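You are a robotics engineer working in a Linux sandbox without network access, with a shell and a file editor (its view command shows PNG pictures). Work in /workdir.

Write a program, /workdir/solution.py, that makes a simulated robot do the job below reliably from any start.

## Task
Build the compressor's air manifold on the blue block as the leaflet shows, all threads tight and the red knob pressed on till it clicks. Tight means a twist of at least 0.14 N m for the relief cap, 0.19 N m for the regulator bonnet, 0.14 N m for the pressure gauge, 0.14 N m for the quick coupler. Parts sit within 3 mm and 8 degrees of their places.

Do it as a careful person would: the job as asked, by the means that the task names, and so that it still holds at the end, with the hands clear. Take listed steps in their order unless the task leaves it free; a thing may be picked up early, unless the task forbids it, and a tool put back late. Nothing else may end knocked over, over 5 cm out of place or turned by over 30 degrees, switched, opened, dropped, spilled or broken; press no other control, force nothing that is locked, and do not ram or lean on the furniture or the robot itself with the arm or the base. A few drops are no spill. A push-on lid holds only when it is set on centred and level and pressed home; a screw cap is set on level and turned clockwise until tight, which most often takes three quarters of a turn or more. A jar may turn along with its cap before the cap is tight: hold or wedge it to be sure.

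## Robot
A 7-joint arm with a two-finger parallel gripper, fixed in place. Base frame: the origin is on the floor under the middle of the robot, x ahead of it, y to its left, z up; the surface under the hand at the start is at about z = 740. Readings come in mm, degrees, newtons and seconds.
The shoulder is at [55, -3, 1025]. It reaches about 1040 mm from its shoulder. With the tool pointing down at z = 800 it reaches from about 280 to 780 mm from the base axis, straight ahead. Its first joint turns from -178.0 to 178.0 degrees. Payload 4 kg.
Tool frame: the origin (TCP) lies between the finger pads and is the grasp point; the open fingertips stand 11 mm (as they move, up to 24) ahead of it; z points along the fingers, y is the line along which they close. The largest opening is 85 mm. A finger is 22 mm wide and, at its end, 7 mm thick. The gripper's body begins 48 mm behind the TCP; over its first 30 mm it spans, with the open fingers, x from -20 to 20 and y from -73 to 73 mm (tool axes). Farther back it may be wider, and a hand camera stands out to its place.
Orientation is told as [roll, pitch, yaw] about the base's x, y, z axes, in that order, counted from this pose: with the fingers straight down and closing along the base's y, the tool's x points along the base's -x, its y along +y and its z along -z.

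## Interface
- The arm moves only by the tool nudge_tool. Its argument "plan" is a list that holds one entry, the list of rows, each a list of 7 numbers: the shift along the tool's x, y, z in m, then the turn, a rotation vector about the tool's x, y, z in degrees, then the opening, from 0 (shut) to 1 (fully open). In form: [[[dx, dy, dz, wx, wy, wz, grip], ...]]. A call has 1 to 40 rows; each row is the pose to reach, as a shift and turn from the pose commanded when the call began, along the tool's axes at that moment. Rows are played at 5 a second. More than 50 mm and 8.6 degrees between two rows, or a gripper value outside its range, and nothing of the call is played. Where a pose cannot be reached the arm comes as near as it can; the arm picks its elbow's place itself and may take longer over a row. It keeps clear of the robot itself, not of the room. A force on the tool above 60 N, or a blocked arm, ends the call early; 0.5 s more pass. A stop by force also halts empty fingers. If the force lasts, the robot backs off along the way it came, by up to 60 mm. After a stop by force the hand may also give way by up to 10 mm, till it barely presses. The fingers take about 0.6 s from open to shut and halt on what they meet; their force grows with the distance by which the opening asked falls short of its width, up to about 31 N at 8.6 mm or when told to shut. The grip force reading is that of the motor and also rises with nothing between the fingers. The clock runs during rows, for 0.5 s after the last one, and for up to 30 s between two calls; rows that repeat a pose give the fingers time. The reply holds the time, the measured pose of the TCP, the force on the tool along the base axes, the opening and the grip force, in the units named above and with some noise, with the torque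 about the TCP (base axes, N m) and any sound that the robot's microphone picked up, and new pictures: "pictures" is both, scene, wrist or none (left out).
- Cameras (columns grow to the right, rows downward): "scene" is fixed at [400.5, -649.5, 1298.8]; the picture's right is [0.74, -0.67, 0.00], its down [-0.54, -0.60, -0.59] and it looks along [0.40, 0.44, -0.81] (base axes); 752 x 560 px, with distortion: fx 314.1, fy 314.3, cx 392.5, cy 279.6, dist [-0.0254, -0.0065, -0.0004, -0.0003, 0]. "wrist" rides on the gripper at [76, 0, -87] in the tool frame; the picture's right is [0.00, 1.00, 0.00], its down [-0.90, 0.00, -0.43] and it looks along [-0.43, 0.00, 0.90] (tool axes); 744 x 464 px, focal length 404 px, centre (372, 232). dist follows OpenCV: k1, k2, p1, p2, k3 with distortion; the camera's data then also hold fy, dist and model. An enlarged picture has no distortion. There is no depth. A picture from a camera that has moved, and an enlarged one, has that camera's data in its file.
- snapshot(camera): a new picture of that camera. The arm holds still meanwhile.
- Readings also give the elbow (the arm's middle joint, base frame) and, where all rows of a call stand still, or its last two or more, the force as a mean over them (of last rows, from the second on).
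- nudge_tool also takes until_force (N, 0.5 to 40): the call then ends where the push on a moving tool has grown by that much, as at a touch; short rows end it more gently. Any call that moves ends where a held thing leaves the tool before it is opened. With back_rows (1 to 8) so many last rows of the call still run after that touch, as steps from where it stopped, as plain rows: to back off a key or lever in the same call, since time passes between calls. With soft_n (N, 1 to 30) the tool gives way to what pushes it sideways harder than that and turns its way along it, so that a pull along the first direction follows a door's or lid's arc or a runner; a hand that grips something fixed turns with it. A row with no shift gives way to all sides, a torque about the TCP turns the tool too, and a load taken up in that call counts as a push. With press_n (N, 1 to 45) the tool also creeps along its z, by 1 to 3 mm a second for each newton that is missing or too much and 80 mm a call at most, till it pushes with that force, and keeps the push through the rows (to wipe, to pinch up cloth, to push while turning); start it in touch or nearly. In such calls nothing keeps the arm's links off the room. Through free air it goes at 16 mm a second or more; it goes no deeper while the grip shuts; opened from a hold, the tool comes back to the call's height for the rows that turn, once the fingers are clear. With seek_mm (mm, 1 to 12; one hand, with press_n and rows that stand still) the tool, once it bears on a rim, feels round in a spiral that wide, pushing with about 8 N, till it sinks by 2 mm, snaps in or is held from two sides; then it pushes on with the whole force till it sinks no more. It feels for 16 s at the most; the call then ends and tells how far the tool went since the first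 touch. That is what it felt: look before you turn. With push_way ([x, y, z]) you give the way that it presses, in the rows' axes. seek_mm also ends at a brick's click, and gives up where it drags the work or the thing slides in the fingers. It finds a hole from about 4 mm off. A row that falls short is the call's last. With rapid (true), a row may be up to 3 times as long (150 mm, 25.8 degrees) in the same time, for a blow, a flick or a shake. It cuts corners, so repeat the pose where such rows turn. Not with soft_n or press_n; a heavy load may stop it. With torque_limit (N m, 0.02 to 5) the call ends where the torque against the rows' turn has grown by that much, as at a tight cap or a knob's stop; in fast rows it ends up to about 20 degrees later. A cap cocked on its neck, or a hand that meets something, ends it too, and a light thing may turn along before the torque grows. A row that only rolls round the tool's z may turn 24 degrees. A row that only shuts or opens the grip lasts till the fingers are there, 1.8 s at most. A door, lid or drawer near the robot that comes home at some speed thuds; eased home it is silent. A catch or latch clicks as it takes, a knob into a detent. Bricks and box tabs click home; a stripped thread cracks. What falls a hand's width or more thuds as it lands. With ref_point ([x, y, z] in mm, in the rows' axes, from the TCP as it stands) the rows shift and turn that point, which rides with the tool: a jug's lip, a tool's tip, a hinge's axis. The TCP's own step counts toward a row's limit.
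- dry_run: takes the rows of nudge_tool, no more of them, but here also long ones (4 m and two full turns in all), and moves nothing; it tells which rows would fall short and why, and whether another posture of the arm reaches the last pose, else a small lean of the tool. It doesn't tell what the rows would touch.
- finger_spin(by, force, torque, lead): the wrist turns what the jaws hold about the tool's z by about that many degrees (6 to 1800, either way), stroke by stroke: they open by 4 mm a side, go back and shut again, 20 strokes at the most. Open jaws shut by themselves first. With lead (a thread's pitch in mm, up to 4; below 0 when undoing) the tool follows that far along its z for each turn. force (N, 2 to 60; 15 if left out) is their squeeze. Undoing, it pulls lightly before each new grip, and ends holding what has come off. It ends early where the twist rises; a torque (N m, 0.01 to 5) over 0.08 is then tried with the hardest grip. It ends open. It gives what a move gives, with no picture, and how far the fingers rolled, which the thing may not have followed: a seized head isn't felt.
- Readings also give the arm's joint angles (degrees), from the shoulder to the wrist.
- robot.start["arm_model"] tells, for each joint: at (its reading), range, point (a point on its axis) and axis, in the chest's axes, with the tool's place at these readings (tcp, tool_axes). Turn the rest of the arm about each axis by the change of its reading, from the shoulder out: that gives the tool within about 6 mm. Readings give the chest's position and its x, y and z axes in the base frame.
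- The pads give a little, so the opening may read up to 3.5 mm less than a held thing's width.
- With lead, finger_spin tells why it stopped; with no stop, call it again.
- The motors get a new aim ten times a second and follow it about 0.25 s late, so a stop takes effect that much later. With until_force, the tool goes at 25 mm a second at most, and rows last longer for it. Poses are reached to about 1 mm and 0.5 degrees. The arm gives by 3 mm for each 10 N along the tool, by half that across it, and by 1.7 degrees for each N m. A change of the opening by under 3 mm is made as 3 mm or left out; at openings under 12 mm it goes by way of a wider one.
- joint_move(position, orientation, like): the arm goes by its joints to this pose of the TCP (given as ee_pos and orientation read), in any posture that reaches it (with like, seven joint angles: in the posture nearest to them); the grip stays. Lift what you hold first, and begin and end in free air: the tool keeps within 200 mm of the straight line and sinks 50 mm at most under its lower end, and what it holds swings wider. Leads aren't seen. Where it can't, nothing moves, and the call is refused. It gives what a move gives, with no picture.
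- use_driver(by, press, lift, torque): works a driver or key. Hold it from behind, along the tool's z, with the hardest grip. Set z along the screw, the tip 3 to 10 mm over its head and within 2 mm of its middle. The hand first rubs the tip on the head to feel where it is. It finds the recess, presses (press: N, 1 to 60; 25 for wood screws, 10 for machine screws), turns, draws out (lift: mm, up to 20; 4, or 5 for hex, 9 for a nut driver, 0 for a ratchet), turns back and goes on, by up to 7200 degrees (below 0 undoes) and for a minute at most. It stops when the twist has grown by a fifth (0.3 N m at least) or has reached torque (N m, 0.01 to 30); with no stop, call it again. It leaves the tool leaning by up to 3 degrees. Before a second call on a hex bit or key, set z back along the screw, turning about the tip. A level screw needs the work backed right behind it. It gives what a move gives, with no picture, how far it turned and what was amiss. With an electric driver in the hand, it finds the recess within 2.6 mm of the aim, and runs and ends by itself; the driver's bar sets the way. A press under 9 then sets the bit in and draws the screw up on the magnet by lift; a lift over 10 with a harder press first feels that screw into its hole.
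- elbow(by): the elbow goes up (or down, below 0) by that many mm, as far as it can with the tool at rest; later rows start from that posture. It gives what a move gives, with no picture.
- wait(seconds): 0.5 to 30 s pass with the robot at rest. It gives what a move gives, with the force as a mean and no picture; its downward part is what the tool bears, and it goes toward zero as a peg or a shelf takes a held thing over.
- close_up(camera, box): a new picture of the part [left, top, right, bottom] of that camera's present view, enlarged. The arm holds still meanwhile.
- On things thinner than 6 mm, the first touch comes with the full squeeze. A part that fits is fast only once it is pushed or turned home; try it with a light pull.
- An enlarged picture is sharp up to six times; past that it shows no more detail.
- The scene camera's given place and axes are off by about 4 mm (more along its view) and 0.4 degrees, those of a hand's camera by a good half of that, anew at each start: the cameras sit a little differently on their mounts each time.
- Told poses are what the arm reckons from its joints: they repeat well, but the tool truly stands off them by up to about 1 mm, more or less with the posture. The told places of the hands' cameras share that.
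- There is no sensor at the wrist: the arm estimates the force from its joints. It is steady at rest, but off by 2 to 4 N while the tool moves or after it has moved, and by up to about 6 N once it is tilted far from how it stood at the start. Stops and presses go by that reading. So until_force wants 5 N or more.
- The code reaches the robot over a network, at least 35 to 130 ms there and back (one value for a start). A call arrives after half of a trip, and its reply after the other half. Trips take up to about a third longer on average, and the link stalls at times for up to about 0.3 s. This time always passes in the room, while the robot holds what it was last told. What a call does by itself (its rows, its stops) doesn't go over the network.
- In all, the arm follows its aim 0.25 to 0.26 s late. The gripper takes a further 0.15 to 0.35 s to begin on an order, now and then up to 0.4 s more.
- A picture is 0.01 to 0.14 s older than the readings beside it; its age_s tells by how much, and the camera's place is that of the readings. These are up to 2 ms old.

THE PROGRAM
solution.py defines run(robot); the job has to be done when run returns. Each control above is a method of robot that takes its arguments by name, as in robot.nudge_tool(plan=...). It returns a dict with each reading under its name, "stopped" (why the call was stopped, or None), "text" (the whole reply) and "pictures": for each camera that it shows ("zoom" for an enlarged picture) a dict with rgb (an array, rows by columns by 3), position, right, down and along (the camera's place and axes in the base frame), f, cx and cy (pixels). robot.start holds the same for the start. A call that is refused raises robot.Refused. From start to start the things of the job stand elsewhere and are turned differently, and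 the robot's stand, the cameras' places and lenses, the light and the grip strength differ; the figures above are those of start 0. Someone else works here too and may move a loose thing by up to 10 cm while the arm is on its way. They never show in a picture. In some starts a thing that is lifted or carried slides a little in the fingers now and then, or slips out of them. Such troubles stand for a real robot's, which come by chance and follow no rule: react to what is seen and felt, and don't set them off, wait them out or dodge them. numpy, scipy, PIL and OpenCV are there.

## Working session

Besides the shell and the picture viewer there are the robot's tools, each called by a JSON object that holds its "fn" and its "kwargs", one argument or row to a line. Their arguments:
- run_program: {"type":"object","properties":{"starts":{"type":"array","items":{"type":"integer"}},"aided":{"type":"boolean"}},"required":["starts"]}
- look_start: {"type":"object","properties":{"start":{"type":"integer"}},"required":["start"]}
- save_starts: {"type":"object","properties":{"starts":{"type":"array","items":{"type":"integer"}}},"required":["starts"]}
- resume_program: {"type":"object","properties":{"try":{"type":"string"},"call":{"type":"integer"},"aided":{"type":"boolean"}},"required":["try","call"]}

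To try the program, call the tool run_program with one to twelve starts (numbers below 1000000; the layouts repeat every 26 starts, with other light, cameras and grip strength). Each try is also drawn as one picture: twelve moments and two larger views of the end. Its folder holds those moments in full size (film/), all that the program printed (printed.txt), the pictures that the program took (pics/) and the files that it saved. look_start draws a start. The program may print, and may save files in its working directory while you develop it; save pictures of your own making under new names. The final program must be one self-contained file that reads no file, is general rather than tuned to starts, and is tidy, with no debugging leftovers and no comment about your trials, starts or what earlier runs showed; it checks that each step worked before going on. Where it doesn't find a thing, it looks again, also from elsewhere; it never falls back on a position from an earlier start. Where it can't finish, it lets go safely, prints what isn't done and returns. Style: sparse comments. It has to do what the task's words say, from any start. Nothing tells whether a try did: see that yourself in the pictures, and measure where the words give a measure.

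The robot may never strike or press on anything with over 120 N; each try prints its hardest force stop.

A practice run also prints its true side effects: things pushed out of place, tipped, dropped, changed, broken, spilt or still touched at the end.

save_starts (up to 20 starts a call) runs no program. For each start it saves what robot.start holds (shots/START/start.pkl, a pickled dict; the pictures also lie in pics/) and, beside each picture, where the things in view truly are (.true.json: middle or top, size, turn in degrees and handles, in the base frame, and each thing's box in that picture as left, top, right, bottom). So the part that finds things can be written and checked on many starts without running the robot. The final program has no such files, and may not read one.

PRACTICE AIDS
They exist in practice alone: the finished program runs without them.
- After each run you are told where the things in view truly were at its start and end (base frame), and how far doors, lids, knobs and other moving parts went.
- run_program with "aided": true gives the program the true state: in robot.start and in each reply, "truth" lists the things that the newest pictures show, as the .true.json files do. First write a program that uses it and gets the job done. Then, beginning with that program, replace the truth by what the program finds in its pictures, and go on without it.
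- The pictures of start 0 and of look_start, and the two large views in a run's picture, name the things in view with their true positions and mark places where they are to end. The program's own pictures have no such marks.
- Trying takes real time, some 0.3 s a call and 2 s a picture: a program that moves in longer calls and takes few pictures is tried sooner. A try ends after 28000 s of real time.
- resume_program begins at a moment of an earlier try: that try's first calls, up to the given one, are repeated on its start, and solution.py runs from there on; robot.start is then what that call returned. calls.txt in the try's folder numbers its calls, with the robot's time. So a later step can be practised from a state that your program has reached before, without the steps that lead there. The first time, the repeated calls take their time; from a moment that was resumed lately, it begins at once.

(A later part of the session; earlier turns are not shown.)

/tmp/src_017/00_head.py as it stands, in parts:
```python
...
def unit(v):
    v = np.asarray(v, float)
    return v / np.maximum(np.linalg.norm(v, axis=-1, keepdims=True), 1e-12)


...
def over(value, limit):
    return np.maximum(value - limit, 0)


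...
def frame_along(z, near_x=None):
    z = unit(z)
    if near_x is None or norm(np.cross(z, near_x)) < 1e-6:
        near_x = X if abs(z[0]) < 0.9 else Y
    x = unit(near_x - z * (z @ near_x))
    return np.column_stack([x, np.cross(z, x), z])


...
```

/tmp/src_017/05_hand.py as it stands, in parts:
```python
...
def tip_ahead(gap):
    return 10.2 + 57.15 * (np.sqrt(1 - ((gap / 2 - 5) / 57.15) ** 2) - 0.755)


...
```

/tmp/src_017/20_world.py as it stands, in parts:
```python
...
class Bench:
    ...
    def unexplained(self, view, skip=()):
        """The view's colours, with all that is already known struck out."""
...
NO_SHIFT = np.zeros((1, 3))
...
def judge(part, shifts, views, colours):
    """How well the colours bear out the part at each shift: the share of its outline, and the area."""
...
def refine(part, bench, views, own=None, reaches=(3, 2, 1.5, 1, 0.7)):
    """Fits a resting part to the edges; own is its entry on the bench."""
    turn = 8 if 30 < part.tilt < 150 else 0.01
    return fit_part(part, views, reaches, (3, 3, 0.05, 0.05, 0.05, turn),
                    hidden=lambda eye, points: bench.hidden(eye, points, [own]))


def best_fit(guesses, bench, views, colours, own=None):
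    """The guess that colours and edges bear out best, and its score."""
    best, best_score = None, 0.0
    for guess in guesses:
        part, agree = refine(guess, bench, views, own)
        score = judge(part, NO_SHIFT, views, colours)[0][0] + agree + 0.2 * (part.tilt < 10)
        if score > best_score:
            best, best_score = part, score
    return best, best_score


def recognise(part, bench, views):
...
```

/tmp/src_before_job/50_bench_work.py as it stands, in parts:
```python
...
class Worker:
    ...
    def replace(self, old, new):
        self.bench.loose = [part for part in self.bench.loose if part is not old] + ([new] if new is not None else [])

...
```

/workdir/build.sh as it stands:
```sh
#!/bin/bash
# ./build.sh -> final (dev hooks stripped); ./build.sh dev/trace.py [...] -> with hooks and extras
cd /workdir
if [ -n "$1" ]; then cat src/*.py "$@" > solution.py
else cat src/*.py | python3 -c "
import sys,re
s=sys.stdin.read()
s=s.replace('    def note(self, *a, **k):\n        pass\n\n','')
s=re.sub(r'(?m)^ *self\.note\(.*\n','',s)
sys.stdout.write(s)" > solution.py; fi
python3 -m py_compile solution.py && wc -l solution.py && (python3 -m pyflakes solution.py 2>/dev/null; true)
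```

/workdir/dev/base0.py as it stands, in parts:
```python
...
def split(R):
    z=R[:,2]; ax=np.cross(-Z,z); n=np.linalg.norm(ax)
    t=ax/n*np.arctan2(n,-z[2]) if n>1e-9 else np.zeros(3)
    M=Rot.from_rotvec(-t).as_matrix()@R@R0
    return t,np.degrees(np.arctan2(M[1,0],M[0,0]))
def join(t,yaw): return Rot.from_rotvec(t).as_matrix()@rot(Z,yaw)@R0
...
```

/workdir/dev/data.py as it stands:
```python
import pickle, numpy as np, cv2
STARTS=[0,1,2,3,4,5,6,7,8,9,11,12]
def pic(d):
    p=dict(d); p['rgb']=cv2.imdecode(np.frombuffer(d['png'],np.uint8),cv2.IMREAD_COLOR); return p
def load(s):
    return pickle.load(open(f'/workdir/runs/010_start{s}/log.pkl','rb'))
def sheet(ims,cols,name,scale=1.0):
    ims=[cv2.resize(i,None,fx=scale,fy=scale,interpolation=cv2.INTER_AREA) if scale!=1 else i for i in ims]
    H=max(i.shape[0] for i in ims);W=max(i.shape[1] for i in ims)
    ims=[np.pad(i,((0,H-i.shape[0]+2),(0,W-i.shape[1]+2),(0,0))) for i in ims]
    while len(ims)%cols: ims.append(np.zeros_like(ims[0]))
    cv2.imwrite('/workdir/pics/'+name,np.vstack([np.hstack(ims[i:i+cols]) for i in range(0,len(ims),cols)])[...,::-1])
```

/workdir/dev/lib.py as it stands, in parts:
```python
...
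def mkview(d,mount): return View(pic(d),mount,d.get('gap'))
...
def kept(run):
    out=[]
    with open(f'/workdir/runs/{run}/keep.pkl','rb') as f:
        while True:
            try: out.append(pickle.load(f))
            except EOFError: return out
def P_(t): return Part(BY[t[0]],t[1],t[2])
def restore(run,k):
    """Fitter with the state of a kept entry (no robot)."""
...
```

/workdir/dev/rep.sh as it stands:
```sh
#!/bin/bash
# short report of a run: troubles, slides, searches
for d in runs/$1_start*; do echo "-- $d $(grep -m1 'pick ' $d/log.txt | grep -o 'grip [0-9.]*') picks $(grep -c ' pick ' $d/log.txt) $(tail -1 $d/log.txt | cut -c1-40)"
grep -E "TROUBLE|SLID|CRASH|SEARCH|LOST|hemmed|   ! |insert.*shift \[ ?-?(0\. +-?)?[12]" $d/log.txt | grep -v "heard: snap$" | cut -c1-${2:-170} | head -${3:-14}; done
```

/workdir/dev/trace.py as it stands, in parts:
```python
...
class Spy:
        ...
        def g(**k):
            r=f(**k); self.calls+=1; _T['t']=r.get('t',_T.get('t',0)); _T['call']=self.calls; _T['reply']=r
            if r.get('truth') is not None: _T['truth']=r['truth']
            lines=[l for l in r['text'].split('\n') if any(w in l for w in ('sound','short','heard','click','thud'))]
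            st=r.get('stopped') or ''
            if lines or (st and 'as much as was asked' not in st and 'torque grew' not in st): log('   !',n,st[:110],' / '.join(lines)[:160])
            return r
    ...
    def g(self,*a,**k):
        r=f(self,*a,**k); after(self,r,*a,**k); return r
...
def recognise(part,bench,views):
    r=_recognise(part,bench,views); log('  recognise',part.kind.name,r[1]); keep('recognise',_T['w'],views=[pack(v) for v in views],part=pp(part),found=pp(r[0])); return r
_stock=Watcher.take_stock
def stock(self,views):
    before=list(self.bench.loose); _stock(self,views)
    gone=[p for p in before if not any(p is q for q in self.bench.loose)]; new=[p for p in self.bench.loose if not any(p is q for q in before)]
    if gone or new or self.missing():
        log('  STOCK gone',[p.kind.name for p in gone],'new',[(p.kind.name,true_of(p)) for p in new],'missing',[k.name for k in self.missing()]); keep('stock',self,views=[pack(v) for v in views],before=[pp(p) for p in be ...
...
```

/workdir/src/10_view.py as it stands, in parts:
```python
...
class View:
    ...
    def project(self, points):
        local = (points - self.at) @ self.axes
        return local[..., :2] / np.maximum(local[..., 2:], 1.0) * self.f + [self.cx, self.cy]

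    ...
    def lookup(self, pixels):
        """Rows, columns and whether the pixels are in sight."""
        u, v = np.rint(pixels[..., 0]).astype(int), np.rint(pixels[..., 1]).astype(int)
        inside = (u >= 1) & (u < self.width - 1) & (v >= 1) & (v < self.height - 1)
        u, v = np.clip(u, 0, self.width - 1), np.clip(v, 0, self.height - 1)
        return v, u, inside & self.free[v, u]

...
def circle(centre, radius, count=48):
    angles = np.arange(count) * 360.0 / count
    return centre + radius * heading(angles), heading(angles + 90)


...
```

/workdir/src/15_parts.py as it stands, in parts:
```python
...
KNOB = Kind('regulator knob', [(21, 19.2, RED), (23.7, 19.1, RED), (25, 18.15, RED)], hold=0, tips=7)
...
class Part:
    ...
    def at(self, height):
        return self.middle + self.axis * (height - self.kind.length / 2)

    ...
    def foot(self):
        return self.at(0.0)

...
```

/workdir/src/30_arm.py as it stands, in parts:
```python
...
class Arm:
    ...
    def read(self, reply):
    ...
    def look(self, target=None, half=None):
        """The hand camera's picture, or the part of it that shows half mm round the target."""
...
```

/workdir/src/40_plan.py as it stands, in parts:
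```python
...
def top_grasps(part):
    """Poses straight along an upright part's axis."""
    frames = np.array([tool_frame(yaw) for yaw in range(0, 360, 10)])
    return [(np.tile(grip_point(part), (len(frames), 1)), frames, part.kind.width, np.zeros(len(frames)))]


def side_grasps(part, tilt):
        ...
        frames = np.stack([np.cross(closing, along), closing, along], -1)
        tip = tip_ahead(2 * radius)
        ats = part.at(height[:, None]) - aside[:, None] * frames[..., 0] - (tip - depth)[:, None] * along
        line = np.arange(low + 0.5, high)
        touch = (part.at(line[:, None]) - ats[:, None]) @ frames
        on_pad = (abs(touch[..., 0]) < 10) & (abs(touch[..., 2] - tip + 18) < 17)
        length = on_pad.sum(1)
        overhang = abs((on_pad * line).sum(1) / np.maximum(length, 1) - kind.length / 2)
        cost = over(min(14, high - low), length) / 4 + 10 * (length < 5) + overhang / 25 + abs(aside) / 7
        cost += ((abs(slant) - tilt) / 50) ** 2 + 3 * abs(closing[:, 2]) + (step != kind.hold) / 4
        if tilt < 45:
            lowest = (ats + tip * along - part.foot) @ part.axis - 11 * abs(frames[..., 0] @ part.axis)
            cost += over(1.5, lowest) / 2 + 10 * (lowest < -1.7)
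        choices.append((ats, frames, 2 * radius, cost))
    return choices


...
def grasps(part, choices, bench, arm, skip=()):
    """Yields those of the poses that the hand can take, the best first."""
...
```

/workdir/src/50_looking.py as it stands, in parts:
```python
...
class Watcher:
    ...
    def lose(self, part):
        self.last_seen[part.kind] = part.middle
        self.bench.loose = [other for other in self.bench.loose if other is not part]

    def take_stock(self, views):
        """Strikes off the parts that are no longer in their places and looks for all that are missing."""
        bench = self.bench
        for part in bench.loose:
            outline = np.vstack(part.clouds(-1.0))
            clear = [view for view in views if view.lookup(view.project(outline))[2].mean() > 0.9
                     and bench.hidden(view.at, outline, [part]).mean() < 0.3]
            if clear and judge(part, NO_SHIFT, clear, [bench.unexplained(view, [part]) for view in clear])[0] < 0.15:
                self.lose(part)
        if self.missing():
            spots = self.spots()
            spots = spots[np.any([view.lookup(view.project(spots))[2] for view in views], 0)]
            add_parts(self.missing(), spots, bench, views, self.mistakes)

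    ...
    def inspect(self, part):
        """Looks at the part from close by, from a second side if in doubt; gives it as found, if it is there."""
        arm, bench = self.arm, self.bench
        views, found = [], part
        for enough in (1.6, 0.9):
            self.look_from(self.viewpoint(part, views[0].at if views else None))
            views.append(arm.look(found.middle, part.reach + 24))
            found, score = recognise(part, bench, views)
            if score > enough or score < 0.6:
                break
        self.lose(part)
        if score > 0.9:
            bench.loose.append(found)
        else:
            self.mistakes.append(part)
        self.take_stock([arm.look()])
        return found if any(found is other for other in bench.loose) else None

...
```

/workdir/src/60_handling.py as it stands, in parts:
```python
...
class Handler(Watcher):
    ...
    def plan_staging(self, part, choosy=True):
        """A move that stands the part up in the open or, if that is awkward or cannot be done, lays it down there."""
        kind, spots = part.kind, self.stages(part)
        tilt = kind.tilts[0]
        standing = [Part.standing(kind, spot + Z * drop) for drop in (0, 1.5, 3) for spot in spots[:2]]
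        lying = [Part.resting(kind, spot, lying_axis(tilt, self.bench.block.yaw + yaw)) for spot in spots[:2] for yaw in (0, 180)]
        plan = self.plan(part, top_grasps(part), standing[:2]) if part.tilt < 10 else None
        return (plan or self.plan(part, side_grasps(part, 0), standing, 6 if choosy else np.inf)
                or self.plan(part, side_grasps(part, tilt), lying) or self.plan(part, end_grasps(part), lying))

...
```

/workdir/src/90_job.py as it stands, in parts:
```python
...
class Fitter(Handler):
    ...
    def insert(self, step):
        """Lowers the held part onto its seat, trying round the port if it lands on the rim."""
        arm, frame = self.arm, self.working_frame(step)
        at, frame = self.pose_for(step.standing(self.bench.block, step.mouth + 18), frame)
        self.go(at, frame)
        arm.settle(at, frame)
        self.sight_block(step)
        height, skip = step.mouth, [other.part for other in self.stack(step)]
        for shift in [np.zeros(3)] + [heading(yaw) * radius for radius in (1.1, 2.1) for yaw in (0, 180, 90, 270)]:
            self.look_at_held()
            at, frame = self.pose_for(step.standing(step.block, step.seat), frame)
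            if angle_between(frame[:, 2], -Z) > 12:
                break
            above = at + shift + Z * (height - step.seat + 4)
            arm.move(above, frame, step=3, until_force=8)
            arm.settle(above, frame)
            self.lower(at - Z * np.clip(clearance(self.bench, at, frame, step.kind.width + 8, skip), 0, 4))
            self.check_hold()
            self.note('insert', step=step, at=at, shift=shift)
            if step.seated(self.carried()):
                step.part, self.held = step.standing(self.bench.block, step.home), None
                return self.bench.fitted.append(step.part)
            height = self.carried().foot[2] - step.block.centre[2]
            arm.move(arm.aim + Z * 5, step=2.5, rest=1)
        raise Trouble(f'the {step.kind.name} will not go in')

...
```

```bash
cd /workdir && python3 - <<'E'
import re
def sub(f,a,b,n=1):
    s=open(f).read(); assert s.count(a)>=1,(f,a); open(f,'w').write(s.replace(a,b,n))
sub('src/20_world.py','''def best_fit(guesses, bench, views, colours, own=None):''','''def socket_down(part, views):
    """The knob, end for end if need be: its ends differ only by the dark socket in its foot."""
    frame, votes = frame_along(part.axis), 0.0
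    for view in views:
        facing = part.axis @ unit(view.at - part.middle)
        end = part.at(part.kind.length * (facing > 0))
        rings = [view.lookup(view.project(end + circle(Z * 0, radius)[0] @ frame.T)) for radius in (3.5, 11)]
        inner, outer = (view.tone[rows, columns, 0] for rows, columns, _ in rings)
        if rings[1][2].all() and abs(facing) > 0.2:
            votes += abs(facing) * (-1 if (np.percentile(inner, 25) < 0.75 * np.median(outer)) == (facing > 0) else 1)
    return Part(part.kind, part.middle, part.axis * (-1 if votes < 0 else 1))


def best_fit(guesses, bench, views, colours, own=None):''')
sub('src/20_world.py','''            best, best_score = part, score
    return best, best_score''','''            best, best_score = part, score
    if best is not None and best.kind is KNOB:
        best = refine(socket_down(best, views), bench, views, own)[0]
    return best, best_score''')
sub('src/50_looking.py','''    def take_stock(self, views):''','''    def take_stock(self, views, sure=None):''')
sub('src/50_looking.py','''            if clear and judge(part, NO_SHIFT, clear, [bench.unexplained(view, [part]) for view in clear])[0] < 0.15:
                self.lose(part)''','''            if clear and part is not sure:
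                share = judge(part, NO_SHIFT, clear, [bench.unexplained(view, [part]) for view in clear])[0][0]
                if share < 0.15 and refine(part, bench, clear, part)[1] < 0.35:
                    self.lose(part)''')
sub('src/50_looking.py','''        self.take_stock([arm.look()])
        return found if any(found is other for other in bench.loose) else None''','''        self.take_stock([arm.look()], found)
        return found if score > 0.9 else None''')
sub('src/40_plan.py','''        cost = over(min(14, high - low), length) / 4 + 10 * (length < 5) + overhang / 25 + abs(aside) / 7
''','''        inset = np.minimum(11 - abs(touch[..., 0]), tip - touch[..., 2]).max(1)
        cost = over(min(14, high - low), length) / 4 + 10 * (length < 5) + overhang / 25 + abs(aside) / 7
        cost += over(min(8, 0.6 * radius), inset) / 1.5
''')
sub('src/90_job.py','skip), 0, 4))','skip), 0, 7))')
sub('dev/trace.py','def stock(self,views):\n    before=list(self.bench.loose); _stock(self,views)','def stock(self,views,sure=None):\n    before=list(self.bench.loose); _stock(self,views,sure)')
E
cat > dev/t_knob.py <<'E'
import sys,glob,os; sys.path.insert(0,'/workdir/dev')
from lib import *
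for run in sys.argv[1:]:
    for k in kept(run):
        if k['tag']!='recognise' or 'knob' not in k['part'][0]: continue
        w=restore(run,k); views=[mkview(d,k['state']['mount']) for d in k['views']]
        part=[p for p in w.bench.loose if p.kind is KNOB][0]
        r,s=recognise(part,w.bench,views)
        v=views[-1]; fr=frame_along(r.axis); facing=r.axis@unit(v.at-r.middle); end=r.at(25*(facing>0))
        i,o=(v.tone[v.lookup(v.project(end+circle(Z*0,q)[0]@fr.T))[:2]][:,0] for q in (3.5,11))
        print(run[4:],k['call'],'was',round(P_(k['found']).tilt),'now',round(r.tilt),'facing %.2f ratio %.2f'%(facing,np.percentile(i,25)/np.median(o)),[t['tilt'] for t in k['truth'] if 'knob' in t['name']],round(s,2))
E
python3 dev/t_knob.py $(ls runs | grep 019_); cat dev/t_plan.py | head -40
```

```text
start0 498 was 0 now 0 facing 0.90 ratio 0.99 [0] 1.89
start1 405 was 180 now 0 facing 0.93 ratio 1.00 [0] 1.94
start1 432 was 90 now 90 facing -0.43 ratio 0.35 [90] 1.75
start1 460 was 0 now 0 facing 0.90 ratio 0.94 [0] 1.95
start11 458 was 0 now 0 facing 0.90 ratio 1.00 [0] 1.96
start12 470 was 0 now 0 facing 0.91 ratio 0.98 [0] 1.97
start2 484 was 0 now 0 facing 0.97 ratio 1.00 [0] 1.9
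start2 511 was 0 now 0 facing 0.90 ratio 0.98 [0] 1.97
start3 439 was 0 now 0 facing 0.93 ratio 1.00 [0] 1.89
start3 466 was 0 now 0 facing 0.90 ratio 0.98 [0] 1.97
start4 512 was 0 now 0 facing 0.93 ratio 0.94 [0] 1.95
start4 537 was 180 now 0 facing 0.90 ratio 0.97 [0] 1.9
start4 565 was 90 now 90 facing -0.42 ratio 0.34 [90] 1.74
start4 567 was 90 now 90 facing 0.38 ratio 0.98 [90] 1.53
start4 595 was 180 now 0 facing 0.91 ratio 0.95 [0] 1.92
start4 623 was 90 now 90 facing -0.42 ratio 0.35 [90] 1.5
start4 625 was 90 now 90 facing 0.37 ratio 0.99 [90] 1.71
start4 653 was 180 now 0 facing 0.90 ratio 0.96 [0] 1.92
start4 683 was 90 now 90 facing -0.42 ratio 0.36 [90] 1.75
start4 711 was 0 now 0 facing 0.90 ratio 0.95 [0] 1.91
start5 423 was 0 now 0 facing 0.90 ratio 0.99 [0] 2.02
start6 467 was 0 now 0 facing 0.90 ratio 0.96 [0] 1.94
start7 439 was 0 now 0 facing 0.93 ratio 1.00 [0] 1.94
start7 463 was 0 now 0 facing 0.90 ratio 0.97 [0] 1.99
start8 468 was 0 now 0 facing 0.92 ratio 1.00 [0] 1.91
start8 494 was 0 now 0 facing 0.91 ratio 1.00 [0] 1.99
start9 423 was 0 now 0 facing 0.93 ratio 1.00 [0] 1.9
from lib import *
import time
P=pickle.load(open('poses.pkl','rb'))
class FakeRobot: pass
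def world(s):
    L=load(s); V=[mkview(d,L['mount']) for d in L['survey']]; B=Block(*L['block']); W=Bench(B,V)
    W.loose=[Part(BY[n],m,a) for n,m,a in P[s]]
    for p in W.loose:
        if p.kind is BONNET and s in (7,11): p.axis=rotation(Z*{7:70,11:-47}[s])@rotation(Y*107.7)@Z
    t0=time.time(); W.map_others(V)
    r=FakeRobot(); r.start=pickle.load(open(f'/workdir/shots/{s}/start.pkl','rb'))
    return W,Arm(r),V
if __name__=='__main__':
  ims=[]
  for s in (map(int,sys.argv[1:]) if sys.argv[1:] else STARTS):
    W,arm,V=world(s)
    print('start',s)
    h=(W.field<0).sum(2)*8
    ims.append(cv2.resize(cv2.applyColorMap(np.clip(h.T[:,::-1],0,255).astype(np.uint8),cv2.COLORMAP_TURBO),None,fx=3,fy=3,interpolation=0)[...,::-1])
    for p in W.loose:
        t0=time.time(); res='NONE'
        stage=W.block.place([0,150,-36])
        up=Part.standing(p.kind,stage)
        ly=Part.resting(p.kind,stage,rotation(Z*W.block.yaw)@rotation(Y*p.kind.lying_tilt)@Z)
        others=[o for o in W.loose if norm(o.middle-stage)<120]
        tiers=[('final',top_grasps(p),up)] if p.tilt<10 else []
        tiers+=[('up',side_grasps(p,0),up),('lie',side_grasps(p,p.kind.lying_tilt)+end_grasps(p),ly)]
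        for name,ch,tg in tiers:
            for n,g in enumerate(grasps(p,ch,W,arm)):
                pl=placing(g,tg,W,arm,[p]+others)
                if pl: res='%s c%.1f w%.0f n%d lean%.0f th%.0f op+%.0f cl%.1f'%(name,g.cost,g.width,n,angle_between(g.frame[:,2],-Z),angle_between(g.held.axis,-Z),g.opening-g.width,clearance(W,g.at,g.frame,g.opening,[p])); break
                if n>30: break
            if res!='NONE': break
        if res=='NONE' or g.cost>4.5 or n>0 or time.time()-t0>3: print('   ',p.kind.name[-8:],round(p.tilt),res,'%.1fs'%(time.time()-t0))
  sheet(ims,3,'a.png')
```

```bash
cd /workdir && cat > dev/t_inset.py <<'E'
import sys,glob,os,time; sys.path.insert(0,'/workdir/dev')
from lib import *
def inset(g):
    k=g.held.kind; best=0
    for lo,hi,r in zip(k.bottoms,k.tops,k.radii):
        if abs(2*r-g.width)<0.01:
            t=g.held.at(np.arange(lo+.5,hi)[:,None]); best=max(best,np.minimum(11-abs(t[:,0]),tip_ahead(g.width)-t[:,2]).max())
    return best
for run in sys.argv[1:]:
    k=[x for x in kept(run) if x['tag']=='survey'][0]; w=restore(run,k); out=[]
    for p in w.bench.loose:
        if p.tilt<10 and next(grasps(p,top_grasps(p),w.bench,w.arm),None): continue
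        pl=w.plan_staging(p)
        out.append('%s/%d:'%(p.kind.name.split()[1][:4],round(p.tilt))+('NONE' if not pl else '%s c%.1f i%.1f'%('up' if pl[1].tilt<10 else 'LIE',pl[0].cost,inset(pl[0]))))
    print(run[4:],' | '.join(out),flush=True)
E
(python3 dev/t_inset.py 019_start{0,1,2,3,4,5} > /tmp/a.txt &  python3 dev/t_inset.py 019_start{6,7,8,9,11,12} > /tmp/b.txt; wait); cat /tmp/a.txt /tmp/b.txt
```

```text
start0 bonn/108:LIE c2.4 i7.8 | pist/0:up c2.2 i10.8 | cap/94:up c5.6 i7.2 | coup/90:up c6.0 i6.6 | coup/90:LIE c2.6 i7.0 | pin/0:up c2.7 i8.4 | popp/90:LIE c3.0 i4.5
start1 bonn/108:up c4.8 i8.4 | knob/0:up c2.3 i10.8 | cap/94:up c5.8 i6.9 | coup/90:up c4.7 i7.2 | coup/90:up c5.0 i6.7
start2 bonn/108:LIE c2.5 i7.8 | knob/0:up c2.1 i10.8 | cap/94:up c5.0 i6.8 | coup/90:LIE c2.7 i7.0 | coup/90:LIE c2.6 i7.0 | popp/0:up c3.2 i11.0
start3 bonn/108:LIE c3.0 i8.4 | knob/0:up c3.9 i10.7 | cap/94:LIE c3.6 i7.8 | coup/90:LIE c2.8 i7.6 | coup/90:LIE c7.9 i0.0
start4 bonn/108:up c4.9 i8.4 | knob/0:up c3.5 i10.7 | cap/94:LIE c2.5 i7.0 | gaug/90:LIE c3.0 i7.6 | coup/90:LIE c2.9 i7.6 | coup/90:LIE c2.7 i7.6 | popp/90:LIE c6.6 i3.4
start5 bonn/108:LIE c3.7 i10.5 | cap/94:up c4.7 i6.9 | coup/90:LIE c2.8 i7.6 | coup/90:LIE c4.7 i7.0 | popp/0:up c3.1 i11.0
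start6 bonn/108:LIE c3.3 i7.8 | coup/90:LIE c8.2 i2.5 | coup/90:LIE c2.8 i7.6 | cap/94:LIE c2.6 i7.0 | pin/0:up c4.1 i4.7 | popp/0:up c3.5 i8.0
start7 knob/0:up c2.2 i10.8 | cap/94:LIE c5.8 i5.8 | coup/90:LIE c8.6 i2.5 | coup/90:LIE c11.4 i0.0
start8 bonn/108:LIE c2.6 i8.4 | knob/0:up c2.9 i10.8 | gaug/0:up c2.5 i8.9 | cap/94:LIE c2.9 i10.8 | coup/90:LIE c8.7 i0.0 | coup/90:LIE c8.3 i0.0
start9 cap/94:LIE c2.9 i7.6 | coup/90:LIE c4.7 i6.8 | gaug/180:LIE c4.1 i8.3 | coup/90:up c4.9 i7.2
start11 bonn/108:LIE c3.2 i8.9 | cap/94:up c5.6 i6.9 | coup/90:LIE c4.9 i7.7 | gaug/180:LIE c4.6 i8.8 | coup/90:LIE c10.0 i0.0 | popp/0:up c3.8 i7.5 | spri/0:up c2.5 i9.4
start12 bonn/108:LIE c2.8 i11.0 | cap/94:up c5.5 i6.8 | coup/90:LIE c4.0 i6.6 | coup/90:LIE c2.6 i7.0 | popp/90:LIE c3.9 i3.5
```

```bash
cd /workdir && sed -i 's/standing, 6 if choosy else np.inf/standing, 6.5 if choosy else np.inf/' src/60_handling.py && ./build.sh dev/trace.py
```

```text
1903 solution.py
```

{"fn": "run_program", "kwargs": {
  "starts": [9,26,27,28,29,30,31,32,33,34,36,37],
  "aided": true
}}

```text
start 9: the program ran to its end; ended at 636 s after 424 calls; force stops 0; side effects: none; picture: runs/020_start9/film.png
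truly, at the start (base frame, mm): relief poppet middle [654.0, 40.0, 753.0], turned 167.0 degrees; small spring middle [732.0, 202.0, 776.0], turned -176.0 degrees; valve pin middle [717.0, -28.0, 755.0], turned -153.0 degrees; regulator piston middle [559.0, 204.0, 756.0], turned 108.0 degrees; large spring middle [725.0, 95.0, 780.0], turned -169.0 degrees; relief cap middle [675.0, 240.0, 753.0], turned -56.0 degrees; regulator bonnet middle [520.0, -253.0, 763.0], turned -171.0 degrees; regulator knob middle [762.0, -90.0, 752.0], turned -63.0 degrees; pressure gauge middle [659.0, -405.0, 760.0], turned 126.0 degrees; quick coupler middle [775.0, -311.0, 753.0], turned 31.0 degrees; quick coupler middle [599.0, -397.0, 752.0], turned -83.0 degrees; manifold leaflet middle [917.0, -91.0, 873.0], turned -91.0 degrees
truly, at the end (base frame, mm): regulator piston middle [605.0, 26.0, 798.0], turned 108.0 degrees; large spring middle [604.0, 26.0, 821.0], turned -169.0 degrees; relief cap middle [605.0, 92.0, 804.0], turned -17.0 degrees; regulator bonnet middle [454.0, -32.0, 777.0], turned -176.0 degrees; regulator knob middle [762.0, -90.0, 752.0], turned -63.0 degrees; pressure gauge middle [659.0, -405.0, 760.0], turned 126.0 degrees; quick coupler middle [775.0, -311.0, 753.0], turned 31.0 degrees; quick coupler middle [599.0, -397.0, 752.0], turned -83.0 degrees
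Trouble: a pose is out of reach.
Not done: regulator bonnet, regulator knob, pressure gauge, quick coupler, quick coupler

start 26: the program ran to its end; ended at 1432 s after 836 calls; force stops 0; side effects: none; picture: runs/020_start26/film.png
truly, at the start (base frame, mm): relief poppet middle [521.0, -45.0, 746.0], turned -92.0 degrees; small spring middle [719.0, 103.0, 776.0], turned -160.0 degrees; valve pin middle [861.0, 155.0, 755.0], turned -132.0 degrees; regulator piston middle [789.0, 153.0, 756.0], turned -33.0 degrees; large spring middle [725.0, 1.0, 780.0], turned 176.0 degrees; relief cap middle [591.0, 87.0, 753.0], turned -44.0 degrees; regulator bonnet middle [734.0, -137.0, 763.0], turned -162.0 degrees; regulator knob middle [654.0, -145.0, 752.0], turned 52.0 degrees; pressure gauge middle [596.0, -336.0, 760.0], turned 133.0 degrees; quick coupler middle [687.0, -451.0, 752.0], turned -28.0 degrees; quick coupler middle [537.0, -471.0, 752.0], turned 113.0 degrees
truly, at the end (base frame, mm): relief cap middle [605.0, -8.0, 804.0], turned -90.0 degrees; regulator bonnet middle [605.0, -74.0, 816.0], turned 124.0 degrees; regulator knob middle [605.0, -74.0, 855.0], turned 52.0 degrees; pressure gauge middle [605.0, -150.0, 787.0], turned 77.0 degrees; quick coupler middle [605.0, -260.0, 791.0], turned 85.0 degrees; quick coupler middle [605.0, -210.0, 791.0], turned -55.0 degrees

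start 27: the program ran to its end; ended at 1246 s after 718 calls; force stops 0; side effects: none; picture: runs/020_start27/film.png
truly, at the start (base frame, mm): relief poppet middle [335.0, -593.0, 753.0], turned 25.0 degrees; small spring middle [532.0, -473.0, 776.0], turned 136.0 degrees; valve pin middle [391.0, -547.0, 755.0], turned 103.0 degrees; regulator piston middle [259.0, -486.0, 756.0], turned -6.0 degrees; large spring middle [512.0, -523.0, 780.0], turned 136.0 degrees; relief cap middle [624.0, -336.0, 753.0], turned -179.0 degrees; regulator bonnet middle [31.0, -673.0, 763.0], turned 144.0 degrees; regulator knob middle [127.0, -758.0, 752.0], turned 13.0 degrees; pressure gauge middle [195.0, -584.0, 760.0], turned 30.0 degrees; quick coupler middle [243.0, -695.0, 753.0], turned -104.0 degrees; quick coupler middle [452.0, -609.0, 752.0], turned 1.0 degrees
truly, at the end (base frame, mm): relief cap middle [422.0, -433.0, 804.0], turned -154.0 degrees; regulator bonnet middle [375.0, -480.0, 816.0], turned -147.0 degrees; regulator knob middle [375.0, -480.0, 855.0], turned -30.0 degrees; pressure gauge middle [322.0, -534.0, 787.0], turned 6.0 degrees; quick coupler middle [279.0, -576.0, 791.0], turned 49.0 degrees; quick coupler middle [244.0, -612.0, 791.0], turned 62.0 degrees

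start 28: the program ran to its end; ended at 1519 s after 915 calls; force stops 0; side effects: none; picture: runs/020_start28/film.png
truly, at the start (base frame, mm): relief poppet middle [738.0, 330.0, 753.0], turned 46.0 degrees; small spring middle [736.0, 205.0, 776.0], turned -176.0 degrees; valve pin middle [654.0, -90.0, 755.0], turned -160.0 degrees; regulator piston middle [458.0, 111.0, 756.0], turned -15.0 degrees; large spring middle [729.0, 94.0, 780.0], turned 178.0 degrees; relief cap middle [623.0, 280.0, 753.0], turned 115.0 degrees; regulator bonnet middle [539.0, -367.0, 763.0], turned -142.0 degrees; regulator knob middle [649.0, -417.0, 752.0], turned -148.0 degrees; pressure gauge middle [652.0, 178.0, 760.0], turned 14.0 degrees; quick coupler middle [542.0, -219.0, 752.0], turned -29.0 degrees; quick coupler middle [683.0, -16.0, 752.0], turned -151.0 degrees
truly, at the end (base frame, mm): relief cap middle [605.0, 92.0, 804.0], turned -6.0 degrees; regulator bonnet middle [605.0, 26.0, 816.0], turned -5.0 degrees; regulator knob middle [605.0, 26.0, 855.0], turned -136.0 degrees; pressure gauge middle [605.0, -50.0, 787.0], turned 28.0 degrees; quick coupler middle [605.0, -160.0, 791.0], turned 143.0 degrees; quick coupler middle [605.0, -110.0, 791.0], turned -28.0 degrees

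start 29: the program ran to its end; ended at 1527 s after 880 calls; force stops 0; side effects: none; picture: runs/020_start29/film.png
truly, at the start (base frame, mm): relief poppet middle [677.0, -259.0, 753.0], turned -143.0 degrees; small spring middle [727.0, 6.0, 776.0], turned -157.0 degrees; valve pin middle [639.0, -24.0, 755.0], turned -178.0 degrees; regulator piston middle [566.0, 104.0, 756.0], turned 72.0 degrees; large spring middle [725.0, -130.0, 780.0], turned 180.0 degrees; relief cap middle [780.0, 103.0, 753.0], turned 79.0 degrees; regulator bonnet middle [744.0, -277.0, 763.0], turned -79.0 degrees; regulator knob middle [726.0, -561.0, 752.0], turned 121.0 degrees; pressure gauge middle [617.0, -448.0, 760.0], turned 87.0 degrees; quick coupler middle [688.0, -407.0, 752.0], turned -91.0 degrees; quick coupler middle [541.0, -526.0, 752.0], turned 165.0 degrees
truly, at the end (base frame, mm): relief cap middle [605.0, -108.0, 804.0], turned -49.0 degrees; regulator bonnet middle [605.0, -174.0, 816.0], turned -51.0 degrees; regulator knob middle [605.0, -174.0, 855.0], turned 101.0 degrees; pressure gauge middle [605.0, -250.0, 787.0], turned 121.0 degrees; quick coupler middle [605.0, -310.0, 791.0], turned -71.0 degrees; quick coupler middle [605.0, -360.0, 791.0], turned -72.0 degrees

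start 30: the program ran to its end; ended at 396 s after 228 calls; force stops 0; side effects: none; picture: runs/020_start30/film.png
truly, at the start (base frame, mm): relief poppet middle [794.0, 69.0, 746.0], turned 147.0 degrees; small spring middle [735.0, 118.0, 776.0], turned -170.0 degrees; valve pin middle [669.0, 207.0, 755.0], turned -64.0 degrees; regulator piston middle [489.0, 193.0, 756.0], turned 92.0 degrees; large spring middle [725.0, 23.0, 780.0], turned -160.0 degrees; relief cap middle [664.0, 10.0, 753.0], turned -14.0 degrees; regulator bonnet middle [539.0, -436.0, 763.0], turned 59.0 degrees; regulator knob middle [823.0, -460.0, 752.0], turned -83.0 degrees; pressure gauge middle [784.0, -213.0, 761.0], turned -69.0 degrees; quick coupler middle [764.0, -145.0, 753.0], turned 18.0 degrees; quick coupler middle [600.0, -474.0, 752.0], turned 131.0 degrees
truly, at the end (base frame, mm): relief poppet middle [605.0, -8.0, 795.0], turned 15.0 degrees; small spring middle [735.0, 118.0, 776.0], turned -170.0 degrees; valve pin middle [669.0, 207.0, 755.0], turned -64.0 degrees; regulator piston middle [489.0, 193.0, 756.0], turned 92.0 degrees; large spring middle [725.0, 23.0, 780.0], turned -160.0 degrees; relief cap middle [664.0, 10.0, 753.0], turned -14.0 degrees; regulator bonnet middle [542.0, -438.0, 763.0], turned 37.0 degrees; regulator knob middle [823.0, -460.0, 752.0], turned -83.0 degrees; pressure gauge middle [784.0, -213.0, 761.0], turned -69.0 degrees; quick coupler middle [764.0, -145.0, 753.0], turned 18.0 degrees; quick coupler middle [458.0, -132.0, 752.0], turned -15.0 degrees
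Trouble: there is no way to take the small spring.
Not done: small spring, relief cap, valve pin, regulator piston, large spring, regulator bonnet, regulator knob, pressure gauge, quick coupler, quick coupler

start 31: the program ran to its end; ended at 1436 s after 826 calls; force stops 0; side effects: none; picture: runs/020_start31/film.png
truly, at the start (base frame, mm): relief poppet middle [672.0, 432.0, 753.0], turned 81.0 degrees; small spring middle [712.0, 277.0, 776.0], turned 176.0 degrees; valve pin middle [546.0, 111.0, 755.0], turned 108.0 degrees; regulator piston middle [555.0, 237.0, 756.0], turned 27.0 degrees; large spring middle [731.0, 194.0, 780.0], turned -177.0 degrees; relief cap middle [573.0, 392.0, 753.0], turned -88.0 degrees; regulator bonnet middle [666.0, -83.0, 763.0], turned 73.0 degrees; regulator knob middle [450.0, 72.0, 752.0], turned -79.0 degrees; pressure gauge middle [740.0, 38.0, 760.0], turned -104.0 degrees; quick coupler middle [541.0, -274.0, 752.0], turned 106.0 degrees; quick coupler middle [787.0, -225.0, 752.0], turned 81.0 degrees; manifold leaflet middle [900.0, 100.0, 873.0], turned -93.0 degrees
truly, at the end (base frame, mm): relief cap middle [605.0, 192.0, 804.0], turned 105.0 degrees; regulator bonnet middle [605.0, 126.0, 816.0], turned -117.0 degrees; regulator knob middle [605.0, 126.0, 855.0], turned -80.0 degrees; pressure gauge middle [605.0, 50.0, 787.0], turned 161.0 degrees; quick coupler middle [605.0, -10.0, 791.0], turned -21.0 degrees; quick coupler middle [605.0, -60.0, 791.0], turned -48.0 degrees

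start 32: the program ran to its end; ended at 1506 s after 868 calls; force stops 0; side effects: none; picture: runs/020_start32/film.png
truly, at the start (base frame, mm): relief poppet middle [764.0, 220.0, 753.0], turned 75.0 degrees; small spring middle [728.0, 135.0, 776.0], turned 168.0 degrees; valve pin middle [695.0, 182.0, 755.0], turned 17.0 degrees; regulator piston middle [678.0, -60.0, 756.0], turned -140.0 degrees; large spring middle [725.0, 20.0, 780.0], turned 179.0 degrees; relief cap middle [576.0, 168.0, 753.0], turned -156.0 degrees; regulator bonnet middle [666.0, -289.0, 763.0], turned 88.0 degrees; regulator knob middle [600.0, -404.0, 752.0], turned 102.0 degrees; pressure gauge middle [659.0, 75.0, 760.0], turned -84.0 degrees; quick coupler middle [771.0, -59.0, 752.0], turned -6.0 degrees; quick coupler middle [772.0, -425.0, 752.0], turned 55.0 degrees; long slat middle [525.0, -595.0, 751.0], turned -90.0 degrees; long slat middle [581.0, -595.0, 751.0], turned -90.0 degrees; beech dowel middle [770.0, -520.0, 811.0], turned -180.0 degrees
truly, at the end (base frame, mm): relief cap middle [605.0, 42.0, 804.0], turned -41.0 degrees; regulator bonnet middle [605.0, -24.0, 816.0], turned -15.0 degrees; regulator knob middle [605.0, -24.0, 855.0], turned 103.0 degrees; pressure gauge middle [605.0, -100.0, 787.0], turned -154.0 degrees; quick coupler middle [605.0, -160.0, 791.0], turned -61.0 degrees; quick coupler middle [605.0, -210.0, 791.0], turned -66.0 degrees

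start 33: the program ran to its end; ended at 2234 s after 1529 calls; force stops 0; side effects: none; picture: runs/020_start33/film.png
truly, at the start (base frame, mm): relief poppet middle [543.0, -116.0, 753.0], turned -132.0 degrees; small spring middle [714.0, 97.0, 776.0], turned -180.0 degrees; valve pin middle [656.0, 169.0, 755.0], turned 180.0 degrees; regulator piston middle [453.0, -110.0, 756.0], turned -16.0 degrees; large spring middle [729.0, -49.0, 780.0], turned -169.0 degrees; relief cap middle [860.0, 67.0, 753.0], turned -123.0 degrees; regulator bonnet middle [741.0, -198.0, 763.0], turned 70.0 degrees; regulator knob middle [664.0, -409.0, 752.0], turned -55.0 degrees; pressure gauge middle [711.0, -140.0, 760.0], turned 45.0 degrees; quick coupler middle [684.0, -545.0, 752.0], turned 25.0 degrees; quick coupler middle [651.0, -222.0, 752.0], turned -105.0 degrees
truly, at the end (base frame, mm): valve pin middle [604.0, -124.0, 789.0], turned -160.0 degrees; regulator piston middle [453.0, -110.0, 756.0], turned -16.0 degrees; large spring middle [729.0, -49.0, 780.0], turned -169.0 degrees; relief cap middle [605.0, -58.0, 804.0], turned -54.0 degrees; regulator bonnet middle [741.0, -198.0, 763.0], turned 70.0 degrees; regulator knob middle [664.0, -409.0, 752.0], turned -55.0 degrees; pressure gauge middle [711.0, -140.0, 760.0], turned 45.0 degrees; quick coupler middle [684.0, -545.0, 752.0], turned 25.0 degrees; quick coupler middle [651.0, -222.0, 752.0], turned -105.0 degrees
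Trouble: the valve pin is nowhere to be seen.
Not done: valve pin, regulator piston, large spring, regulator bonnet, regulator knob, pressure gauge, quick coupler, quick coupler

start 34: the program ran to its end; ended at 1466 s after 856 calls; force stops 0; side effects: none; picture: runs/020_start34/film.png
truly, at the start (base frame, mm): relief poppet middle [534.0, -128.0, 753.0], turned -85.0 degrees; small spring middle [720.0, 144.0, 776.0], turned 153.0 degrees; valve pin middle [768.0, 11.0, 755.0], turned -154.0 degrees; regulator piston middle [612.0, 252.0, 756.0], turned 51.0 degrees; large spring middle [718.0, 14.0, 780.0], turned -179.0 degrees; relief cap middle [559.0, 34.0, 753.0], turned 4.0 degrees; regulator bonnet middle [731.0, -135.0, 763.0], turned -20.0 degrees; regulator knob middle [793.0, -369.0, 752.0], turned -87.0 degrees; pressure gauge middle [692.0, -498.0, 760.0], turned 21.0 degrees; quick coupler middle [559.0, -72.0, 752.0], turned 88.0 degrees; quick coupler middle [678.0, -275.0, 752.0], turned -111.0 degrees
truly, at the end (base frame, mm): relief cap middle [605.0, -8.0, 804.0], turned -14.0 degrees; regulator bonnet middle [605.0, -74.0, 816.0], turned -25.0 degrees; regulator knob middle [605.0, -74.0, 855.0], turned -48.0 degrees; pressure gauge middle [605.0, -150.0, 787.0], turned 17.0 degrees; quick coupler middle [605.0, -210.0, 791.0], turned -114.0 degrees; quick coupler middle [605.0, -260.0, 791.0], turned -58.0 degrees

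start 36: the program ran to its end; ended at 458 s after 307 calls; force stops 0; side effects: none; picture: runs/020_start36/film.png
truly, at the start (base frame, mm): relief poppet middle [653.0, -214.0, 753.0], turned 162.0 degrees; small spring middle [735.0, 14.0, 776.0], turned 176.0 degrees; valve pin middle [788.0, 71.0, 755.0], turned 119.0 degrees; regulator piston middle [757.0, -194.0, 756.0], turned 36.0 degrees; large spring middle [725.0, -110.0, 780.0], turned 172.0 degrees; relief cap middle [532.0, -73.0, 753.0], turned -94.0 degrees; regulator bonnet middle [487.0, -546.0, 763.0], turned 22.0 degrees; regulator knob middle [639.0, -482.0, 752.0], turned -60.0 degrees; pressure gauge middle [681.0, -265.0, 760.0], turned 97.0 degrees; quick coupler middle [612.0, -414.0, 752.0], turned 25.0 degrees; quick coupler middle [557.0, -382.0, 752.0], turned 64.0 degrees
truly, at the end (base frame, mm): relief poppet middle [606.0, -125.0, 789.0], turned 159.0 degrees; small spring middle [735.0, 14.0, 776.0], turned 176.0 degrees; valve pin middle [788.0, 71.0, 755.0], turned 119.0 degrees; regulator piston middle [455.0, -159.0, 756.0], turned 39.0 degrees; large spring middle [454.0, -248.0, 756.0], turned 141.0 degrees; relief cap middle [532.0, -73.0, 753.0], turned -94.0 degrees; regulator bonnet middle [487.0, -546.0, 763.0], turned 22.0 degrees; regulator knob middle [639.0, -482.0, 752.0], turned -60.0 degrees; pressure gauge middle [435.0, -368.0, 760.0], turned 102.0 degrees; quick coupler middle [612.0, -414.0, 752.0], turned 25.0 degrees; quick coupler middle [557.0, -382.0, 752.0], turned 64.0 degrees
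Trouble: the small spring is not where it was.
Not done: small spring, relief cap, valve pin, regulator piston, large spring, regulator bonnet, regulator knob, pressure gauge, quick coupler, quick coupler

start 37: the program ran to its end; ended at 1680 s after 1307 calls; force stops 0; side effects: none; picture: runs/020_start37/film.png
truly, at the start (base frame, mm): relief poppet middle [797.0, 361.0, 753.0], turned 138.0 degrees; small spring middle [728.0, 267.0, 776.0], turned 157.0 degrees; valve pin middle [714.0, 63.0, 755.0], turned -39.0 degrees; regulator piston middle [505.0, 30.0, 756.0], turned 92.0 degrees; large spring middle [725.0, 170.0, 780.0], turned 180.0 degrees; relief cap middle [666.0, 380.0, 753.0], turned -174.0 degrees; regulator bonnet middle [845.0, -237.0, 763.0], turned -47.0 degrees; regulator knob middle [607.0, -180.0, 752.0], turned -9.0 degrees; pressure gauge middle [627.0, -227.0, 760.0], turned -12.0 degrees; quick coupler middle [768.0, -99.0, 752.0], turned 123.0 degrees; quick coupler middle [562.0, -60.0, 754.0], turned -95.0 degrees; manifold leaflet middle [920.0, 88.0, 873.0], turned -91.0 degrees
truly, at the end (base frame, mm): relief poppet middle [606.0, 176.0, 789.0], turned -175.0 degrees; small spring middle [606.0, 176.0, 806.0], turned 154.0 degrees; valve pin middle [714.0, 63.0, 755.0], turned -39.0 degrees; regulator piston middle [505.0, 30.0, 756.0], turned 92.0 degrees; large spring middle [725.0, 170.0, 780.0], turned 180.0 degrees; relief cap middle [416.0, 140.0, 765.0], turned -92.0 degrees; regulator bonnet middle [845.0, -237.0, 763.0], turned -47.0 degrees; regulator knob middle [607.0, -180.0, 752.0], turned -9.0 degrees; pressure gauge middle [627.0, -227.0, 760.0], turned -12.0 degrees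; quick coupler middle [768.0, -99.0, 752.0], turned 123.0 degrees; quick coupler middle [562.0, -60.0, 754.0], turned -95.0 degrees
Trouble: the relief poppet is nowhere to be seen.
Not done: relief poppet, small spring, relief cap, valve pin, regulator piston, large spring, regulator bonnet, regulator knob, pressure gauge, quick coupler, quick coupler
```

```bash
cd /workdir && dev/rep.sh 020 190 12
```

```text
-- runs/020_start26 grip 35.1 picks 20 1431.8 #836 end cpu 91.92
 128.8 #73   held SLID [0.59 0.52 2.69] tip 0.61 [1.11 1.08] tb [-0.4  0.2 -1.4] tilt 0/0 gap 12.2
-- runs/020_start27 grip 36.8 picks 16 1245.9 #718 end cpu 87.12
-- runs/020_start28 grip 42.5 picks 21 1519.0 #915 end cpu 93.98
 250.8 #167   held SLID [-0.01 -0.17  4.1 ] tip 1.62 [1.48 1.6 ] tb [ 0.4  1.3 -3.6] tilt 0/0 gap 26.9
 379.9 #225 TROUBLE the grip on the valve pin is wrong
 386.7 #231 inspect valve pin LOST
 632.2 #404   held SLID [ 2.62 -0.84  0.67] tip 1.23 [1.21 1.22] tb [-0.6  2.4  0.1] tilt 0/0 gap 51.3
 674.0 #435   held SLID [ 0.01 -0.43  7.55] tip 2.2 [1.16 1.13] tb [ 0.2  0.4 -7.7] tilt 1/0 gap 31.5
1055.9 #643    ! nudge_tool stopped in row 4: the held thing left the tool; the commanded pose is now the measured one 
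1055.9 #643 TROUBLE the quick coupler slipped out
1290.8 #780 SEARCH quick coupler []
-- runs/020_start29 grip 27.3 picks 21 1527.1 #880 end cpu 86.39
  22.2 #18    ! nudge_tool  out of reach, approached as far as the arm can: row 5 (row 5: joint 4 at its end (1 is at the shoulder); short by 11.0 mm and 0.0 degrees)
-- runs/020_start30 grip 27.4 picks 4  396.1 #228 end cpu 70.92
 137.9 #74   held SLID [ 2.1  -0.5   2.32] tip 0.21 [1.42 1.39] tb [-0.4  1.4 -3.2] tilt 2/0 gap 12.0
 239.2 #143   held SLID [ 0.17 -0.42  3.32] tip 1.03 [1.18 1.22] tb [-0.5  0.9 -1.9] tilt 90/90 gap 25.2
 268.2 #159 TROUBLE there is no way to take the small spring
 285.1 #169 TROUBLE there is no way to take the small spring
 302.2 #179 TROUBLE there is no way to take the small spring
 319.4 #188 TROUBLE there is no way to take the small spring
 336.3 #197 TROUBLE there is no way to take the small spring
 354.3 #207 TROUBLE there is no way to take the small spring
 371.1 #216 TROUBLE there is no way to take the small spring
 388.5 #225 TROUBLE there is no way to take the small spring
-- runs/020_start31 grip 39.6 picks 19 1436.4 #826 end cpu 84.52
 265.6 #172   held SLID [-0.01 -0.08 -2.96] tip 3.51 [1.43 1.6 ] tb [-0.1 -0.7 -0.7] tilt 0/0 gap 27.5
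 597.1 #367   held SLID [ 2.58 -0.99 -1.12] tip 0.77 [1.25 1.34] tb [-0.2 -0.7  1.6] tilt 2/0 gap 51.5
 670.0 #416 insert regulator bonnet shift [1.1 0. ] off [1.4  0.1  6.62] foot 6.62 [ 0.6 -0.6  2.8]
 678.0 #422 insert regulator bonnet shift [-1.1  0. ] off [-1.76  1.56  1.34] foot 1.34 [-2.3  2.5  2.8]
-- runs/020_start32 grip 23.7 picks 21 1505.7 #868 end cpu 95.83
  96.5 #48   held SLID [-0.22 -0.26  5.13] tip 0.06 [1.4  1.38] tb [ 0.3  1.  -2.5] tilt 1/0 gap 12.5
 670.4 #422   held SLID [ 3.31 -0.37 -0.34] tip 1.15 [1.18 1.23] tb [-1.1  3.6 -1.2] tilt 0/0 gap 52.0
-- runs/020_start33 grip 36.0 picks 6 2233.9 #1529 end cpu 241.07
 443.4 #247    ! nudge_tool stopped in row 5: the held thing left the tool; the commanded pose is now the measured one 
 449.7 #251 TROUBLE the valve pin slipped out
 495.6 #284 SEARCH valve pin ['valve pin']
 537.6 #314 SEARCH valve pin ['valve pin']
 580.7 #344 SEARCH valve pin ['valve pin']
 623.2 #374 SEARCH valve pin ['valve pin']
 665.8 #404 SEARCH valve pin ['valve pin']
 707.4 #434 SEARCH valve pin ['valve pin']
 707.4 #434 TROUBLE the valve pin is nowhere to be seen
 753.3 #466 SEARCH valve pin ['valve pin']
 793.7 #496 SEARCH valve pin ['valve pin']
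 834.6 #526 SEARCH valve pin ['valve pin']
-- runs/020_start34 grip 29.4 picks 21 1465.7 #856 end cpu 99.99
 720.6 #426 hemmed {'name': 'quick coupler'}
-- runs/020_start36 grip 38.0 picks 4  457.9 #307 end cpu 101.66
  21.5 #18    ! nudge_tool  out of reach, approached as far as the arm can: row 5 (row 5: joint 4 at its end (1 is at the shoulder); short by 31.0 mm and 0.0 degrees)
  34.8 #26    ! nudge_tool  out of reach, approached as far as the arm can: row 6 (row 6: joint 4 at its end (1 is at the shoulder); short by 7.0 mm and 1.0 degrees)
  34.8 #27 hemmed {'name': 'small spring'}
  81.6 #37 TROUBLE the small spring is not where it was
 122.7 #69 TROUBLE the relief poppet does not sit on its port
 137.4 #81 inspect small spring LOST
 197.0 #123 TROUBLE the small spring is not where it was
 218.4 #138 TROUBLE the small spring is not where it was
 293.9 #190 TROUBLE the grip on the small spring is wrong
 320.0 #208 TROUBLE the regulator piston is not where it was
 350.1 #231 TROUBLE the grip on the small spring is wrong
 416.7 #278 TROUBLE the small spring is not where it was
-- runs/020_start37 grip 25.7 picks 6 1680.1 #1307 end cpu 208.0
  35.9 #28 hemmed {'name': 'small spring'}
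  83.3 #39 TROUBLE the small spring is not where it was
 167.3 #106 insert relief poppet shift [1.1 0. ] off [ 1.49 -0.37  9.4 ] foot 9.4 [-2.6  0.9  4.5]
 176.9 #115 insert relief poppet shift [-1.1  0. ] off [-0.63  0.13  9.5 ] foot 9.5 [-1.9  2.7  3.5]
 186.7 #124 insert relief poppet shift [0.  1.1] off [0.63 1.23 9.7 ] foot 9.7 [-2.5 -1.5  3.2]
 196.5 #133 insert relief poppet shift [-0.  -1.1] off [ 1.43 -2.37  8.7 ] foot 8.71 [-0.9 -1.7  3.3]
 206.5 #142 insert relief poppet shift [2.1 0. ] off [2.65 0.34 9.  ] foot 9.0 [-3.2  0.3  4.2]
 216.5 #151 insert relief poppet shift [-2.1  0. ] off [-1.08 -0.17  9.1 ] foot 9.11 [ 0.3 -0.6  4.4]
 226.4 #160 insert relief poppet shift [0.  2.1] off [1.08 2.12 9.3 ] foot 9.31 [ 0.2 -0.8  2.9]
 236.5 #169 insert relief poppet shift [-0.  -2.1] off [ 0.8  -2.98  8.  ] foot 8.01 [-0.9 -2.4  4.6]
 237.6 #170 TROUBLE the relief poppet will not go in
 294.8 #219 insert relief poppet shift [1.1 0. ] off [1.22 0.47 9.5 ] foot 9.5 [-0.1 -0.6  2.7]
-- runs/020_start9 grip 44.9 picks 10  636.4 #424 end cpu 61.75
 566.0 #360    ! nudge_tool  out of reach, approached as far as the arm can: row 19 (row 19: joint 6, 7 at its end (1 is at the shoulder); short by 4.0 mm and 4.0 degrees)
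 566.8 #361    ! nudge_tool  out of reach, approached as far as the arm can: row 1 (row 1: joint 6, 7 at its end (1 is at the shoulder); short by 7.0 mm and 8.0 degrees)
 568.4 #363    ! nudge_tool  out of reach, approached as far as the arm can: row 1 (row 1: joint 6, 7 at its end (1 is at the shoulder); short by 7.0 mm and 7.0 degrees)
 569.3 #364 TROUBLE a pose is out of reach
 587.9 #376    ! nudge_tool  out of reach, approached as far as the arm can: row 6 (row 6: joint 6, 7 at its end (1 is at the shoulder); short by 37.0 mm and 3.0 degrees)
 589.5 #378    ! nudge_tool  out of reach, approached as far as the arm can: row 1 (row 1: joint 6, 7 at its end (1 is at the shoulder); short by 35.0 mm and 3.0 degrees)
 590.4 #379 TROUBLE a pose is out of reach
 595.2 #383    ! nudge_tool  out of reach, approached as far as the arm can: row 1 (row 1: joint 6, 7 at its end (1 is at the shoulder); short by 36.0 mm and 3.0 degrees)
 596.8 #385    ! nudge_tool  out of reach, approached as far as the arm can: row 1 (row 1: joint 6, 7 at its end (1 is at the shoulder); short by 33.0 mm and 3.0 degrees)
 597.7 #386 TROUBLE a pose is out of reach
 600.4 #388    ! nudge_tool  out of reach, approached as far as the arm can: row 4 (row 4: joint 6, 7 at its end (1 is at the shoulder); short by 9.0 mm and 0.0 degrees)
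 602.2 #390    ! nudge_tool  out of reach, approached as far as the arm can: row 1 (row 1: joint 6, 7 at its end (1 is at the shoulder); short by 32.0 mm and 3.0 degrees)
```

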